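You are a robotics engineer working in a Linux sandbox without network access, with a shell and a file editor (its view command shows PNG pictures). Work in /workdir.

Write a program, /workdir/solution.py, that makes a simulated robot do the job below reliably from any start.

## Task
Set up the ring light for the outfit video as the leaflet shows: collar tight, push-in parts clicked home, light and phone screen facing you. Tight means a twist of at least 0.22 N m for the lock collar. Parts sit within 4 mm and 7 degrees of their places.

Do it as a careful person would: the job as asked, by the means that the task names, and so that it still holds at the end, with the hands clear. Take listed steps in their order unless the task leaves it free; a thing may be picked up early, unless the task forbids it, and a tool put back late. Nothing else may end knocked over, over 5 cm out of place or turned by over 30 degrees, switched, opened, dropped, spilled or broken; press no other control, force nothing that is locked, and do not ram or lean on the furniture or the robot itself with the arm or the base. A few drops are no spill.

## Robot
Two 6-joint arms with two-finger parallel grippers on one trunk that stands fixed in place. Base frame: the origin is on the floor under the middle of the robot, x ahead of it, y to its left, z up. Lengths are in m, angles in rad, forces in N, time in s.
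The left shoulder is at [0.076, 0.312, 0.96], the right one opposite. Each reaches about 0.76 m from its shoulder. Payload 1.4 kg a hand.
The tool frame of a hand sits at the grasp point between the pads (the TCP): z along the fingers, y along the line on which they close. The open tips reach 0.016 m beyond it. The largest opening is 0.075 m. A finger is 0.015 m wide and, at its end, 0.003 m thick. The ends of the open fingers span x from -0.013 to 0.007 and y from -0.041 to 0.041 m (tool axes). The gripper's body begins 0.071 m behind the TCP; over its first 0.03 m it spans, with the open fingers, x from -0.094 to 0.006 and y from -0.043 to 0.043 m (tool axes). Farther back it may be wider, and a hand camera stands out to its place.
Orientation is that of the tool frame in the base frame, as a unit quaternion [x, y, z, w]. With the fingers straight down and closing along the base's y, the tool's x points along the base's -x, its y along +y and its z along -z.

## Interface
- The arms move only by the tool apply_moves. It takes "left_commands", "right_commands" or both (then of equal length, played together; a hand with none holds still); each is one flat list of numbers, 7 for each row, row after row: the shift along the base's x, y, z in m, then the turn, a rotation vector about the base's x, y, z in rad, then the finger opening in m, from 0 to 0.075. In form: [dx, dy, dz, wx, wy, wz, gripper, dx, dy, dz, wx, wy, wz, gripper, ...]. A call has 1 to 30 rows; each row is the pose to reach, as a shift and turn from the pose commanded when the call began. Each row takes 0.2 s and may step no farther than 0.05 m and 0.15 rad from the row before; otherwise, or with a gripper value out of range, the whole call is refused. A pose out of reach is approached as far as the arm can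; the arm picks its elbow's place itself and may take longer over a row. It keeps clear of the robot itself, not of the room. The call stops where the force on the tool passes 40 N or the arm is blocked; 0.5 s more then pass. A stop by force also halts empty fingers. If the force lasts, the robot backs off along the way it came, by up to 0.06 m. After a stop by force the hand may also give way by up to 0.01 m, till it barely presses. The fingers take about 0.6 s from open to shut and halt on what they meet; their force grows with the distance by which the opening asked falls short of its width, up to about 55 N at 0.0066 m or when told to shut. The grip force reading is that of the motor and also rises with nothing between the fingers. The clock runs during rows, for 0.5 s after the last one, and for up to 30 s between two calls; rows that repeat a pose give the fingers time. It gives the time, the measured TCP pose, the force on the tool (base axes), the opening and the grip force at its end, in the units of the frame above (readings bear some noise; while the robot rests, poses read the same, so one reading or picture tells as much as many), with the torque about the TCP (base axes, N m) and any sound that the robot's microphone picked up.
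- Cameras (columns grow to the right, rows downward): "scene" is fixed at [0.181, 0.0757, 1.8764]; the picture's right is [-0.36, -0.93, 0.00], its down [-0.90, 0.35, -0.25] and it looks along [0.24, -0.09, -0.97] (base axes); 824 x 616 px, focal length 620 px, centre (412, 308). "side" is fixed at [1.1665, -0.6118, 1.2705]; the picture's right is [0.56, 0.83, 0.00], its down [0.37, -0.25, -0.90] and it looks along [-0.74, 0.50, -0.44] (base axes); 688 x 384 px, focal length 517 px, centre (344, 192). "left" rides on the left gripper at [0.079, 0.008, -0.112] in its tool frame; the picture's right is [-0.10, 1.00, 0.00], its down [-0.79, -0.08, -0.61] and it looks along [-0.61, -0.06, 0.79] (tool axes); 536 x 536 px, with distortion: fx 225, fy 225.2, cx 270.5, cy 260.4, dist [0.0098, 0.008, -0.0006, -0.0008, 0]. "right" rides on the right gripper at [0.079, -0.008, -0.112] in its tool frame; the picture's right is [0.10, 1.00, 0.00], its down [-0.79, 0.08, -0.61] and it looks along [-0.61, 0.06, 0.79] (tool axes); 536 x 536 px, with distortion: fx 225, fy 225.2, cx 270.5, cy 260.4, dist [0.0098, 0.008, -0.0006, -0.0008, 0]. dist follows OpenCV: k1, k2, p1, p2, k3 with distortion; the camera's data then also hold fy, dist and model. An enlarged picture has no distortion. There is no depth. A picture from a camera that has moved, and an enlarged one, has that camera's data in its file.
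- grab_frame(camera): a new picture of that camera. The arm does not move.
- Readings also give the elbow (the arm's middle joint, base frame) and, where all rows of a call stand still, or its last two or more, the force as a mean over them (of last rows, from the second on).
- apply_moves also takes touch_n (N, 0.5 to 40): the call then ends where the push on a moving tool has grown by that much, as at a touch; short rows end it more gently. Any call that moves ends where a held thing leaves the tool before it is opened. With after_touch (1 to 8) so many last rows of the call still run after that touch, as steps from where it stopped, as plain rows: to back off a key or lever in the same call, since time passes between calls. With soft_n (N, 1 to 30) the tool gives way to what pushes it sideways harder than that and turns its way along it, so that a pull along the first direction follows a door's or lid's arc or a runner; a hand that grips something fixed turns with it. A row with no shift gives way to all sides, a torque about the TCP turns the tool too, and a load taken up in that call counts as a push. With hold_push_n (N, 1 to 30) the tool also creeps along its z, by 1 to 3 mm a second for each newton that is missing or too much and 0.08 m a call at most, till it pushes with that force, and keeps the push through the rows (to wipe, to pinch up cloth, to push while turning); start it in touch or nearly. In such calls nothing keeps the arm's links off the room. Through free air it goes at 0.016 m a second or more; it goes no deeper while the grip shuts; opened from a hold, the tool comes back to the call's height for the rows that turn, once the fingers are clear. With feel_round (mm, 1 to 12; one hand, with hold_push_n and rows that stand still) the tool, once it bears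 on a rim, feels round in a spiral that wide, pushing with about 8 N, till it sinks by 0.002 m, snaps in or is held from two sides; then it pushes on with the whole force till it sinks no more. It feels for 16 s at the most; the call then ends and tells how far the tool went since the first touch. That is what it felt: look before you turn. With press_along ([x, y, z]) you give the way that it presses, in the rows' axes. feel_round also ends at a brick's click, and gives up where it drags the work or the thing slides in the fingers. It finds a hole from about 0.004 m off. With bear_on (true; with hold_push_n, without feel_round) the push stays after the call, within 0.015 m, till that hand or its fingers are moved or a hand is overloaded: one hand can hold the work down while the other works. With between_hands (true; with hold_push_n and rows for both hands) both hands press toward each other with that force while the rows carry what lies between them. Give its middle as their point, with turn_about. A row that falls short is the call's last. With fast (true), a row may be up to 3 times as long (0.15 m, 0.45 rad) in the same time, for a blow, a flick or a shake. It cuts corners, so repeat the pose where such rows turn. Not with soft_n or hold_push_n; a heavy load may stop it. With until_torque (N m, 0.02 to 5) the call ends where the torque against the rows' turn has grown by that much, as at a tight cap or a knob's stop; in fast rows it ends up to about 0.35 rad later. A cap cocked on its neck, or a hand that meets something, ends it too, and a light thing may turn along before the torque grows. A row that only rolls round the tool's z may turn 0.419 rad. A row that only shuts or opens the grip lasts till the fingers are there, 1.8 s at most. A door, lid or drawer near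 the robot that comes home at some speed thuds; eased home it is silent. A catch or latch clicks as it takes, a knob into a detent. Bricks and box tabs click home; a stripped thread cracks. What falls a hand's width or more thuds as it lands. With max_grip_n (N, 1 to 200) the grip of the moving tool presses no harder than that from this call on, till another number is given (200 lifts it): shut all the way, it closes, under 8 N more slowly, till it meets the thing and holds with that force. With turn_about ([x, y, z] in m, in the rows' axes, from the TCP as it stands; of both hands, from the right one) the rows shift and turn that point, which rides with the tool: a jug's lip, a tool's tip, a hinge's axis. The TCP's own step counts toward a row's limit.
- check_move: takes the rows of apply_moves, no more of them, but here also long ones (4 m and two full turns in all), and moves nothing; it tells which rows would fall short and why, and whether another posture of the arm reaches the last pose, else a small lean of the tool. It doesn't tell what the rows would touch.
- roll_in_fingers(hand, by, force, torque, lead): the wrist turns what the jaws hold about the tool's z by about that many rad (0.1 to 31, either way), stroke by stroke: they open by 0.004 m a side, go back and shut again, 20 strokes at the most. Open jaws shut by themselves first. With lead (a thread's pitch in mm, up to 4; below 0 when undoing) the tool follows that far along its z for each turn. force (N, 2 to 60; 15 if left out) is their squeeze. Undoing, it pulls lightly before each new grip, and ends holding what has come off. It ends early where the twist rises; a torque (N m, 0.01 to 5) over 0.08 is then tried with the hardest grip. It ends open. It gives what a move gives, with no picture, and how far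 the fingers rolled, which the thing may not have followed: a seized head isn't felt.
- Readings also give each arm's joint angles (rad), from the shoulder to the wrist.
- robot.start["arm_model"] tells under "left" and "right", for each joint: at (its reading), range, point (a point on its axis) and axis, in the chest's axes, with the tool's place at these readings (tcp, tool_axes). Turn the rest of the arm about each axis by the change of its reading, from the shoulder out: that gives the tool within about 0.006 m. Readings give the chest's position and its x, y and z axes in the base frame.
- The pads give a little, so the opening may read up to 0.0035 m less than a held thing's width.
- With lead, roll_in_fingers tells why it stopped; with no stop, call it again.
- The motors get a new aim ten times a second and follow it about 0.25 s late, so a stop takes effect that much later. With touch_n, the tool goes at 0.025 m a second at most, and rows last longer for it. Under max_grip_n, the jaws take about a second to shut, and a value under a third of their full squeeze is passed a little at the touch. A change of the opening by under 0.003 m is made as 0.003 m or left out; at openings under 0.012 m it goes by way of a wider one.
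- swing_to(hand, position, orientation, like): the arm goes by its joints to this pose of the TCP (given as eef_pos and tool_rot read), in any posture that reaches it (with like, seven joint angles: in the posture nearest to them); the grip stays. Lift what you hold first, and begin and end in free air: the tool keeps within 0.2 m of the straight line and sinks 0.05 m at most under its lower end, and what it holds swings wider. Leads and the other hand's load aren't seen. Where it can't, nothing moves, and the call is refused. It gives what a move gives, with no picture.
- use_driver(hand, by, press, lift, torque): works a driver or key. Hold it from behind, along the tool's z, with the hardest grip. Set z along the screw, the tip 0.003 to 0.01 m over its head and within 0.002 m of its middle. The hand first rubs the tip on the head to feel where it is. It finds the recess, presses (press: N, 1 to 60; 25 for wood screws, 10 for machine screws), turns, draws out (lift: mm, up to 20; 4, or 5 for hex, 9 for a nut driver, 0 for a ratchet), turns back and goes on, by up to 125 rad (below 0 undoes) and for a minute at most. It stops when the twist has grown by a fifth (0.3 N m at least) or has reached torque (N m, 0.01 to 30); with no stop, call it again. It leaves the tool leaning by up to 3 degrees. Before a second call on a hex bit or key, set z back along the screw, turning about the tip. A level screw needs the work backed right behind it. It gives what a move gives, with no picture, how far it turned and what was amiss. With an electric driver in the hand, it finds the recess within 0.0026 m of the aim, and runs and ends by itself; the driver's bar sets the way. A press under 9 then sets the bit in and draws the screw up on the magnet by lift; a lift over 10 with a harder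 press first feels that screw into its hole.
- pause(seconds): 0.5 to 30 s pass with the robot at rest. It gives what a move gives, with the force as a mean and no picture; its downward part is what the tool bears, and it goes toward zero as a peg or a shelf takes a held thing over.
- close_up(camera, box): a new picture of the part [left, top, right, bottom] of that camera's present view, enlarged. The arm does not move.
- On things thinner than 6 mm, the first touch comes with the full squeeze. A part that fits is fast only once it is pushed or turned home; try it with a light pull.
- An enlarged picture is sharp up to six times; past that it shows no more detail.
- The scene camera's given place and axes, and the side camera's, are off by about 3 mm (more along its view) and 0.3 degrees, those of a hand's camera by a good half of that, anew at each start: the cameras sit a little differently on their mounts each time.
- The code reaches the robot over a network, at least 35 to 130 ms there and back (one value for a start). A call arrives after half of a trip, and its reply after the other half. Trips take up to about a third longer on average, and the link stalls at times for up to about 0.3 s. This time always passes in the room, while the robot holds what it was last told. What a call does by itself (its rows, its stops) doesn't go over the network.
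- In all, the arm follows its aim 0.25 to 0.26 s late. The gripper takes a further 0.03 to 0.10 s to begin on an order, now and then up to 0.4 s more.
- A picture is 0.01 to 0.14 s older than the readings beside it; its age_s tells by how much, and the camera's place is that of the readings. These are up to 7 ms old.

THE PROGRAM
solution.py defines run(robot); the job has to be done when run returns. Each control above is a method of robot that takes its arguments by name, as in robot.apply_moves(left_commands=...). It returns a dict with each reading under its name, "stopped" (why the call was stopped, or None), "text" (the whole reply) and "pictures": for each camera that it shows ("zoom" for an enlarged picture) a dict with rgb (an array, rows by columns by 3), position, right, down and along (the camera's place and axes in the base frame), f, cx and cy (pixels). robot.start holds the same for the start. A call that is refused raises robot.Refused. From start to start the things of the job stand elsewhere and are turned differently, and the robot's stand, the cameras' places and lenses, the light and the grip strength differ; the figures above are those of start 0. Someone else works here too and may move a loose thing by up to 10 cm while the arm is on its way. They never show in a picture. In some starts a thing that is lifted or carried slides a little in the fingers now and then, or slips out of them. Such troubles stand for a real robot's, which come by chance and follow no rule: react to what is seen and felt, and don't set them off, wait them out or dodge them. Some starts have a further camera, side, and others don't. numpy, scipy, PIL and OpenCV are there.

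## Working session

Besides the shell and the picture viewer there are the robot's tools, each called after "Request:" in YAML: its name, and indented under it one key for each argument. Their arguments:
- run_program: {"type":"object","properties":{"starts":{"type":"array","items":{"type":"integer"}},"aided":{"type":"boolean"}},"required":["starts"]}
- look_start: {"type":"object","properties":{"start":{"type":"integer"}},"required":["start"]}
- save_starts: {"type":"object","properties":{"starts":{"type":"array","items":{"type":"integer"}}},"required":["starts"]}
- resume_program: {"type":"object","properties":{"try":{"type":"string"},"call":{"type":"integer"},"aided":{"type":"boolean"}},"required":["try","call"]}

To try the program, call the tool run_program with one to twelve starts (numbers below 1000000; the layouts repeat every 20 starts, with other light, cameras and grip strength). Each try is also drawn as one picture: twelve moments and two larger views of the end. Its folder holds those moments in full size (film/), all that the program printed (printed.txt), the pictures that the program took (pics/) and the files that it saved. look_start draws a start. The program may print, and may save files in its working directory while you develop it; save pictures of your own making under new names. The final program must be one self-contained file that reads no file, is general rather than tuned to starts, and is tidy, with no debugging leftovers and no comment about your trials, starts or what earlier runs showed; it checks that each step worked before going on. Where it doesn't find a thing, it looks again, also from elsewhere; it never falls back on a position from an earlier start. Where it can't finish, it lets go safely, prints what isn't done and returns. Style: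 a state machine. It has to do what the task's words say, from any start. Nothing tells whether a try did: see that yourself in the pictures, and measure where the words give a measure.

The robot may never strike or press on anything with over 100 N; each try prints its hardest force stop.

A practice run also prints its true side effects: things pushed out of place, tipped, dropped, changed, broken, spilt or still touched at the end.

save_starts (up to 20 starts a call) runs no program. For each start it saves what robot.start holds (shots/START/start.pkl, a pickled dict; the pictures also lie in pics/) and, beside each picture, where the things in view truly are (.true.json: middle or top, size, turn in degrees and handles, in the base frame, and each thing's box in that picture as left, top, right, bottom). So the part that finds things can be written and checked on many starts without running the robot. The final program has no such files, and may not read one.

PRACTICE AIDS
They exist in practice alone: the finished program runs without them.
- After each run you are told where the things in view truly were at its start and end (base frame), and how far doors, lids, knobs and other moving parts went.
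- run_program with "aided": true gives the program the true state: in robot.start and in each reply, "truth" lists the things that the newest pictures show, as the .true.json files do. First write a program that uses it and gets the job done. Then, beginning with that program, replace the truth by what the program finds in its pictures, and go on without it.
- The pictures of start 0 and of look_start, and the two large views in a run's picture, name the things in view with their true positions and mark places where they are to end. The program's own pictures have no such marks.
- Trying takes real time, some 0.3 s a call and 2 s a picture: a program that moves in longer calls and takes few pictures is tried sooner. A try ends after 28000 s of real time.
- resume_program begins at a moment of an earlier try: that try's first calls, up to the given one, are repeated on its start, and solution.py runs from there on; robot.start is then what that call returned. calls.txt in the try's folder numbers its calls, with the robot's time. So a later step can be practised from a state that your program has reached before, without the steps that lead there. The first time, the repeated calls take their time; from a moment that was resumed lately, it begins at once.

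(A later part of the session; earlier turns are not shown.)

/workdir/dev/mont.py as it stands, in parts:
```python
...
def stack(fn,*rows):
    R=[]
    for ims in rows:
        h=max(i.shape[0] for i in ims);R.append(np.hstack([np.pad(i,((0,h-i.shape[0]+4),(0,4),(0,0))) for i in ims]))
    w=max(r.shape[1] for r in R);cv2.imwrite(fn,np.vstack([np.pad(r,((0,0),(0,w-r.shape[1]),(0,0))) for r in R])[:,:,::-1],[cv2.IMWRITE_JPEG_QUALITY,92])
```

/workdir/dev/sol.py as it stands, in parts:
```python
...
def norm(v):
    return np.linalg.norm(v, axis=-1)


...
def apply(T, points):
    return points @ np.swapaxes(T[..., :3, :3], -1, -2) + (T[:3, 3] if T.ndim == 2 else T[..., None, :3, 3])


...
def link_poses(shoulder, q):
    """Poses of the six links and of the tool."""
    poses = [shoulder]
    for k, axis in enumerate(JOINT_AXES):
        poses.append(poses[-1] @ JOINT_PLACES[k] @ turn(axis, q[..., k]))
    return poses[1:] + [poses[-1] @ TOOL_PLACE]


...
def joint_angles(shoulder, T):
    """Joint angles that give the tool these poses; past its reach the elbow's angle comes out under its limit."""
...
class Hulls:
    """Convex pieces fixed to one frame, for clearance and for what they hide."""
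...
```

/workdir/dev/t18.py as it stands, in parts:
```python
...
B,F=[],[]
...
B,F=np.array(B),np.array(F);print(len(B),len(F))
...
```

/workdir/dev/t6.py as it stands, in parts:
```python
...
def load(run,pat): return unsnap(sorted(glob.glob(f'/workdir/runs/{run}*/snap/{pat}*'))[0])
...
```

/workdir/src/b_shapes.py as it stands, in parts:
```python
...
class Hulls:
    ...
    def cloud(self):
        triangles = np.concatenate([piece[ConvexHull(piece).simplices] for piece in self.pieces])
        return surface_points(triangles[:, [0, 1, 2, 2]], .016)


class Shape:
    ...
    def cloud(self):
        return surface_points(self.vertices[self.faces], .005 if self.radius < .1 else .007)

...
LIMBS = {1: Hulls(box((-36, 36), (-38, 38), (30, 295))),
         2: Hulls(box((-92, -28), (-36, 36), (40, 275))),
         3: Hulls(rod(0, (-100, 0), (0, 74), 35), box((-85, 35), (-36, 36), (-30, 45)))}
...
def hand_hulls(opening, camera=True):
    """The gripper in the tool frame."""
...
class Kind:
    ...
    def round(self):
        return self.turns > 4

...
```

View /workdir/v/a.png

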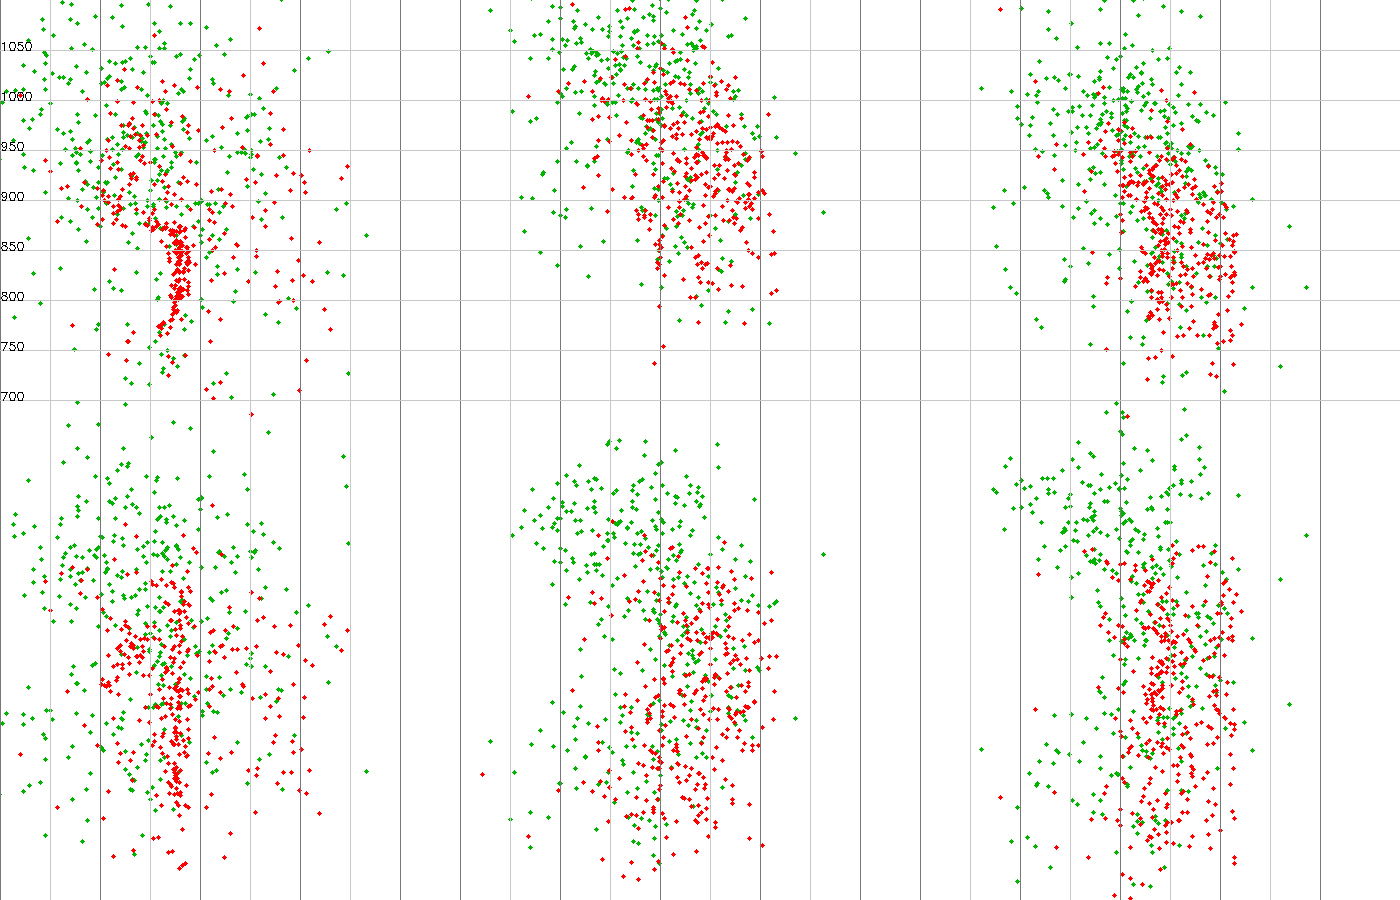

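```bash
cd /workdir/dev; cat > t19.py <<'E'
from t18 import *
from scipy.optimize import least_squares
chest=sh-[.06,-.3,0]
def clouds(Ts):
    L=link_poses(S,joint_angles(S,Ts));H=hand_hulls(.045)
    return np.concatenate([apply(Ts,H.cloud[::2]),apply(L[3],LIMBS[3].cloud[::2]),apply(L[2],LIMBS[2].cloud[::3])],1)-chest
CB,CF=clouds(B),clouds(F);print(CB.shape)
def gaps(C,p):
    X,Z0,Z1,R,Zt,r=p
    d=np.stack([C[...,0]-X,np.maximum(Z0-C[...,2],C[...,2]-Z1)],-1);g1=norm(d.clip(0))+d.max(-1).clip(None,0)
    d=np.stack([np.hypot(C[...,0]-.06,C[...,1]+.3)-R,np.maximum(Z1-C[...,2],C[...,2]-Zt)],-1);g2=norm(d.clip(0))+d.max(-1).clip(None,0)
    return g1.min(1),g2.min(1),g1.argmin(1)
def res(p):
    return np.r_[np.minimum(*gaps(CB,p)[:2]),np.minimum(*gaps(CF,p)[:2]).clip(None,0)]*1e3
r=least_squares(res,[.15,-.17,-.11,.05,.03,0],loss='soft_l1',f_scale=2,diff_step=1e-3);print(r.x*1e3)
g1,g2,k=gaps(CB,r.x);g=np.minimum(g1,g2)*1e3
print('boundary',np.percentile(g,[0,5,25,50,75,95,100]),(g2<g1).sum(),'free',np.percentile(np.minimum(*gaps(CF,r.x)[:2])*1e3,[0,1,2,5,10]))
q=joint_angles(S,B)
for i in np.argsort(-g)[:12]: print(g[i].round(1),g1[i]<g2[i],q[i],B[i,:3,3]*1e3,CB[i,k[i]]*1e3)
gf=np.minimum(*gaps(CF,r.x)[:2])*1e3;g1,g2,k=gaps(CF,r.x)
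for i in np.argsort(gf)[:8]: print(gf[i].round(1),g1[i]<g2[i],F[i,:3,3]*1e3,CF[i,k[i]]*1e3)
E
python t19.py; grep -n STAND ../src/* | grep -v STAND_OFF; sed -n 60,96p ../src/b_shapes.py
```

```text
[('every row is in reach', 370), ("right hand would fall short: row N (row N: the arm would meet the robot's body; short by N m and N rad", 329), ('right hand would fall short: row N, N (row N: joint N at its end (N is at the shoulder); short by N m and N rad', 1)]
329 370
(329, 674, 3)
[ 310.33 -115.08 -114.22   55.73   46.62    0.  ]
boundary [-15.03  -2.    -0.35  -0.19   0.32   8.99 131.35] 38 free [-1.59 -0.43 -0.42 -0.39 -0.32]
131.3 False [ 1.72 -0.25  2.15  0.57  0.82  0.51] [ 121.79   14.82 1011.49] [  0.62 -86.63  25.24]
25.8 False [ 0.39 -0.27  2.57  1.08  0.44 -1.61] [ 218.79 -353.18  896.15] [ 234.42 -329.55  -83.06]
25.7 False [-0.73 -0.44  2.39  1.34 -0.4  -1.53] [ 165.71 -362.73  923.08] [ 182.43 -378.    -58.38]
24.2 True [-0.28 -0.45  2.53  1.07  0.11  0.98] [ 182.4  -315.62  887.36] [ 208.75 -317.05  -90.06]
22.8 False [ 0.16 -0.33  2.5   1.19  0.54 -1.73] [ 213.83 -399.25  931.35] [ 231.42 -379.07  -50.  ]
22.1 False [ 0.99 -0.88  2.55  1.05 -0.22 -1.22] [ 146.83 -175.91  932.93] [ 122.56 -177.24  -47.31]
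21.7 False [-0.35  0.06  2.42  1.34 -0.25  1.25] [ 165.12 -250.52  901.46] [ 176.89 -249.92  -87.93]
20.6 True [ 1.26  0.33  2.58 -0.96  0.29 -1.69] [277.89  79.09 909.42] [176.65  70.36 -93.62]
19.4 True [-0.49 -0.22  2.44  1.35 -0.34 -2.  ] [ 166.04 -336.33  888.51] [ 186.74 -335.59  -94.82]
18.0 False [ 0.7  -0.53  2.44  1.23  0.23 -0.75] [ 184.99 -281.74  935.02] [ 163.5  -273.73  -46.78]
17.0 True [1.26 0.13 2.18 0.28 0.21 0.17] [195.65  39.16 877.81] [220.73  28.3  -97.18]
14.8 True [-1.01 -0.69  2.93  0.05 -0.53 -0.43] [ 237.11 -453.73  877.97] [  95.17 -381.55  -99.41]
-1.6 False [ 240.63 -288.46  890.92] [ 233.6  -281.53  -99.17]
-0.5 False [ 279.26 -266.98  927.83] [ 277.72 -256.31  -61.47]
-0.4 True [ 106.15 -693.41  846.86] [ 110.77 -615.9  -114.65]
-0.4 True [ 116.24 -602.13  821.92] [ 117.98 -559.26 -114.65]
-0.4 True [ 256.65 -717.65  827.56] [ 193.6  -695.61 -114.65]
-0.4 True [ 160.8  -494.93  761.53] [ 178.26 -554.2  -114.66]
-0.4 True [ 256.2  -684.82  749.08] [ 203.34 -617.73 -114.66]
-0.4 True [ 247.87 -172.32  762.23] [ 228.13 -109.59 -114.64]
../src/b_shapes.py:197:STAND = Hulls(box((100, 130), (-400, 400), (-110, -66)))
../src/e_scene.py:23:        self.fixtures = [STAND.cloud + robot.start['chest position']]


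class Hulls:
    """Convex pieces fixed to one frame, for clearance and for what they hide."""

    def __init__(self, *pieces):
        self.pieces = pieces
        self.corners = np.concatenate(pieces)
        self.low, self.high = self.corners.min(0), self.corners.max(0)
        planes = [np.unique(ConvexHull(piece).equations.round(5) + 0., axis=0) for piece in pieces]
        most = max(map(len, planes))
        self.planes = np.stack([p[np.arange(most) % len(p)] for p in planes], 1).astype('f4')

    def heights(self, points):
        flat = self.planes.reshape(-1, 4)
        return (flat[:, :3] @ points.T.astype('f4') + flat[:, 3:]).reshape(*self.planes.shape[:2], -1)

    def gap(self, T, points, enough):
        """Least distance to the points (below zero inside), up to enough."""
        middle = apply(T, (self.low + self.high) / 2)
        half = abs(T[:3, :3]) @ (self.high - self.low) / 2 + enough
        for axis in (1, 2, 0):
            points = points[abs(points[:, axis] - middle[axis]) < half[axis]]
        return self.heights(apply(inv(T), points)).max(0).min(initial=enough)

    def hides(self, T, eye, points):
        heights = self.heights(apply(inv(T), np.r_[[eye], points]))
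        start, fall = heights[..., :1], heights[..., :1] - heights[..., 1:]
        meets = start / np.where(fall == 0, 1e-9, fall)
        enters = np.where(fall >= 0, meets, 0).max(0).clip(0)
        leaves = np.where(fall < 0, meets, 1).min(0).clip(None, .997)
        return (enters < leaves).any(0)

    @cached_property
    def cloud(self):
        triangles = np.concatenate([piece[ConvexHull(piece).simplices] for piece in self.pieces])
        return surface_points(triangles[:, [0, 1, 2, 2]], .016)
```

```bash
cd /workdir/dev; cat > t19.py <<'E'
from t18 import *
from scipy.optimize import least_squares
chest=sh-[.06,-.3,0]
def clouds(Ts):
    L=link_poses(S,joint_angles(S,Ts));H=hand_hulls(.045)
    return np.concatenate([apply(Ts,H.cloud),apply(L[3],LIMBS[3].cloud[::2]),apply(L[2],LIMBS[2].cloud[::3])],1)-chest
CB,CF=clouds(B),clouds(F);print(CB.shape)
def gaps(C,p):
    X,Z0,Z1,Y,R,Zt,m=p
    d=np.stack([C[...,0]-X,np.maximum(Z0-C[...,2],C[...,2]-Z1),abs(C[...,1])-Y],-1);g1=norm(d.clip(0))+d.max(-1).clip(None,0)-m
    d=np.stack([np.hypot(C[...,0]-.06,C[...,1]+.3)-R,np.maximum(Z1-C[...,2],C[...,2]-Zt)],-1);g2=norm(d.clip(0))+d.max(-1).clip(None,0)-m
    return g1.min(1),g2.min(1),g1.argmin(1),g2.argmin(1)
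def res(p):
    return np.r_[np.minimum(*gaps(CB,p)[:2]),np.minimum(*gaps(CF,p)[:2]).clip(None,0)]*1e3
r=least_squares(res,[.14,-.16,-.12,.6,.04,.03,.01],bounds=([.1,-.25,-.135,.3,.02,-.05,0],[.17,-.14,-.05,.9,.08,.1,.03]),loss='soft_l1',f_scale=2,diff_step=1e-2,x_scale=.01);print(r.x*1e3)
g1,g2,k,k2=gaps(CB,r.x);g=np.minimum(g1,g2)*1e3
print('boundary',np.percentile(g,[0,5,25,50,75,95,100]),(g2<g1).sum(),'free',np.percentile(np.minimum(*gaps(CF,r.x)[:2])*1e3,[0,1,2,5,10]))
q=joint_angles(S,B)
for i in np.argsort(-g)[:10]: print(g[i].round(1),g1[i]<g2[i],q[i],B[i,:3,3]*1e3,CB[i,k[i]]*1e3,CB[i,k2[i]]*1e3)
gf=np.minimum(*gaps(CF,r.x)[:2])*1e3;g1,g2,k,k2=gaps(CF,r.x)
for i in np.argsort(gf)[:5]: print(gf[i].round(1),g1[i]<g2[i],F[i,:3,3]*1e3,CF[i,k[i]]*1e3)
import glob
print(sorted(set(tuple(np.round(pickle.load(open(f,'rb'))['chest position'],3)) for f in glob.glob('/workdir/shots/*/start.pkl')))[::4])
E
python t19.py
```

```text
[('every row is in reach', 370), ("right hand would fall short: row N (row N: the arm would meet the robot's body; short by N m and N rad", 329), ('right hand would fall short: row N, N (row N: joint N at its end (N is at the shoulder); short by N m and N rad', 1)]
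329 370
(329, 956, 3)
[ 170.   -143.89 -111.2   432.55   59.57   32.52    2.17]
boundary [-21.03 -14.86  -6.76   0.41   5.3   13.71 125.35] 52 free [-6.94 -4.45 -1.66  3.22  7.56]
125.3 False [ 1.72 -0.25  2.15  0.57  0.82  0.51] [ 121.79   14.82 1011.49] [  0.62 -86.63  25.24] [  30.12 -115.33   33.61]
19.7 False [-0.73 -0.44  2.39  1.34 -0.4  -1.53] [ 165.71 -362.73  923.08] [ 182.43 -378.    -58.38] [ 123.65 -350.76    4.25]
19.0 True [ 0.63  0.7   2.33  0.7   0.53 -1.22] [ 254.64 -305.06  771.05] [ 184.44 -209.31 -159.31] [ 205.96 -250.23 -140.28]
18.6 False [-0.28 -0.45  2.53  1.07  0.11  0.98] [ 182.4  -315.62  887.36] [ 155.57 -319.49  -88.05] [ 138.73 -316.14   -3.84]
18.5 True [ 1.32  0.19  2.49 -0.44  0.26 -1.29] [241.72  66.98 877.72] [164.87  50.55 -90.52] [ 100.11 -116.04   57.56]
17.9 False [-0.49 -0.22  2.44  1.35 -0.34 -2.  ] [ 166.04 -336.33  888.51] [ 186.74 -335.59  -94.82] [ 137.15 -319.55   -9.56]
17.7 True [ 0.92  0.52  2.6  -0.5   0.33 -0.01] [ 280.81 -102.09  722.61] [ 182.48 -144.98 -159.34] [ 174.7  -202.53 -166.05]
17.6 False [ 0.39 -0.27  2.57  1.08  0.44 -1.61] [ 218.79 -353.18  896.15] [ 191.84 -365.07  -75.32] [ 133.34 -269.83  -52.05]
16.3 False [ 0.99 -0.88  2.55  1.05 -0.22 -1.22] [ 146.83 -175.91  932.93] [ 131.47 -187.04  -51.84] [ 112.84 -242.53   28.39]
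16.1 False [ 0.16 -0.33  2.5   1.19  0.54 -1.73] [ 213.83 -399.25  931.35] [ 185.61 -409.23  -38.78] [ 137.52 -306.85  -23.29]
-6.9 True [ 257.58 -408.57  832.6 ] [ 163.13 -408.94 -115.98]
-6.7 True [ 216.73 -153.16  798.81] [ 163.55  -91.68 -115.78]
-5.2 True [207.1  -70.83 671.32] [ 166.92  -97.18 -124.83]
-4.6 True [ 133.19 -464.14  809.31] [ 167.59 -428.85 -119.66]
-4.4 True [251.27  12.42 800.24] [ 167.78   15.36 -118.63]
[(np.float64(0.0), np.float64(-0.0), np.float64(0.96))]
```

```bash
cd /workdir/dev; cat > t19.py <<'E'
from t18 import *
from scipy.optimize import least_squares
chest=sh-[.06,-.3,0]
H=hand_hulls(.045);names=['f']*6+['palm','cyl','box','stalk','cam','j5a','j5b','fore']
def clouds(Ts):
    L=link_poses(S,joint_angles(S,Ts))
    return [apply(Ts,Hulls(p).cloud)-chest for p in H.pieces]+[apply(L[3],Hulls(p).cloud)-chest for p in LIMBS[3].pieces]+[apply(L[2],LIMBS[2].cloud[::3])-chest]
CB,CF=clouds(B),clouds(F)
def gaps(Cs,p):
    X,Z0,Z1,Y,R,Zt=p[:6];m=np.r_[[p[6]]*6,p[7:15]];G=[]
    for C,mm in zip(Cs,m):
        d=np.stack([C[...,0]-X,np.maximum(Z0-C[...,2],C[...,2]-Z1),abs(C[...,1])-Y],-1);g1=norm(d.clip(0))+d.max(-1).clip(None,0)
        d=np.stack([np.hypot(C[...,0]-.06,C[...,1]+.3)-R,np.maximum(Z1-C[...,2],C[...,2]-Zt)],-1);g2=norm(d.clip(0))+d.max(-1).clip(None,0)
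        G+=[g1.min(1)-mm,g2.min(1)-mm]
    return np.array(G)
def res(p):
    return np.r_[gaps(CB,p).min(0),gaps(CF,p).min(0).clip(None,0),(p[6:]-.02)*.3]*1e3
r=least_squares(res,np.r_[.14,-.16,-.12,.43,.04,.02,[.02]*9],loss='soft_l1',f_scale=3,diff_step=1e-2,x_scale=.01,max_nfev=25);print(r.x*1e3)
G=gaps(CB,r.x)*1e3;g=G.min(0);k=G.argmin(0)
print('boundary',np.percentile(g,[0,5,25,50,75,95,100]),'free',np.percentile(gaps(CF,r.x).min(0)*1e3,[0,1,2,5,10]))
for j in np.unique(k): print(names[j//2],j%2,(k==j).sum(),np.percentile(g[k==j],[10,50,90]))
E
python t19.py
```

```text
[('every row is in reach', 370), ("right hand would fall short: row N (row N: the arm would meet the robot's body; short by N m and N rad", 329), ('right hand would fall short: row N, N (row N: joint N at its end (N is at the shoulder); short by N m and N rad', 1)]
329 370
[ 161.21 -167.49 -102.93  427.95   58.8    36.98   14.07   -4.99   -0.46   -2.79    2.02   -1.51    6.04   -1.47   -2.64]
boundary [-17.37 -10.82  -3.68   0.48   3.26   6.76 122.06] free [-16.57  -7.66  -5.05   0.3    4.59]
f 0 13 [-3.88 -0.08  4.57]
f 0 29 [-10.28   0.55   4.67]
f 0 21 [-1.81  3.91  6.43]
f 1 1 [4.1 4.1 4.1]
f 0 38 [-7.58 -0.11  5.36]
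f 1 3 [ 4.02  8.54 11.04]
f 0 4 [-4.03 -1.3   4.04]
f 0 16 [-10.61  -0.74   5.96]
f 1 2 [5.1  5.7  6.29]
cyl 0 9 [-3.02  1.08  2.29]
cyl 1 1 [-1.56 -1.56 -1.56]
box 0 1 [-1.4 -1.4 -1.4]
stalk 0 5 [-3.15  1.39  3.73]
cam 0 127 [-8.26  0.79  4.15]
cam 1 37 [-12.08  -1.02   8.38]
j5a 0 3 [-1.83 -0.67  1.87]
j5b 0 17 [-5.46  0.23  5.52]
fore 0 2 [-0.27  0.06  0.4 ]
```

```bash
cd /workdir; wc -l src/*.py; ls dev runs | head -150
```

```text
   167 src/a_math.py
   357 src/b_shapes.py
   341 src/c_world.py
   216 src/d_arm.py
   245 src/e_scene.py
   173 src/f_plan.py
   284 src/g_find.py
   282 src/h_work.py
   166 src/i_slide.py
    88 src/j_screw.py
   237 src/k_job.py
  2556 total
dev:
__pycache__
aid.py
armdata.pkl
build.py
det.py
e1.py
ed.py
fitmodel.py
geo.py
kin.py
l.sh
m.py
models0.py
mont.py
off.py
over.py
probe.py
settle.npz
sol.py
stop.txt
t1.py
t10.py
t11.py
t12.py
t13.py
t14.py
t15.py
t16.py
t17.py
t18.py
t19.py
t2.py
t3.py
t4.py
t5.py
t6.py
t7.py
t8.py
t9.py
tones.pkl
top.py
x1.py
x10.py
x2.py
x3.py
x4.py
x5.py
x6.py
x7.py
x8.py
x9.py

runs:
002_start0
003_start1
004_start0
005_start0
005_start1
005_start13
005_start18
006_start0
006_start15
006_start6
007_start0
008_start0
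009_start0
010_start0
011_start0
011_start1
012_start0
012_start1
013_start0
014_start0
015_start0
016_start0
017_start0
018_start0
019_start0
020_start0
021_start0
022_start0
023_start0
024_start0
025_start20
025_start21
025_start22
025_start23
025_start24
025_start25
025_start26
025_start27
025_start28
025_start29
026_start30
026_start31
026_start32
026_start33
026_start34
026_start35
026_start36
026_start37
026_start38
026_start39
027_start20
027_start21
027_start24
027_start25
028_start21
029_start21
030_start21
031_start21
032_start21
033_start21
034_start21
035_start21
036_start21
037_start22
037_start23
037_start26
037_start27
037_start28
037_start29
037_start30
037_start31
038_start0
```

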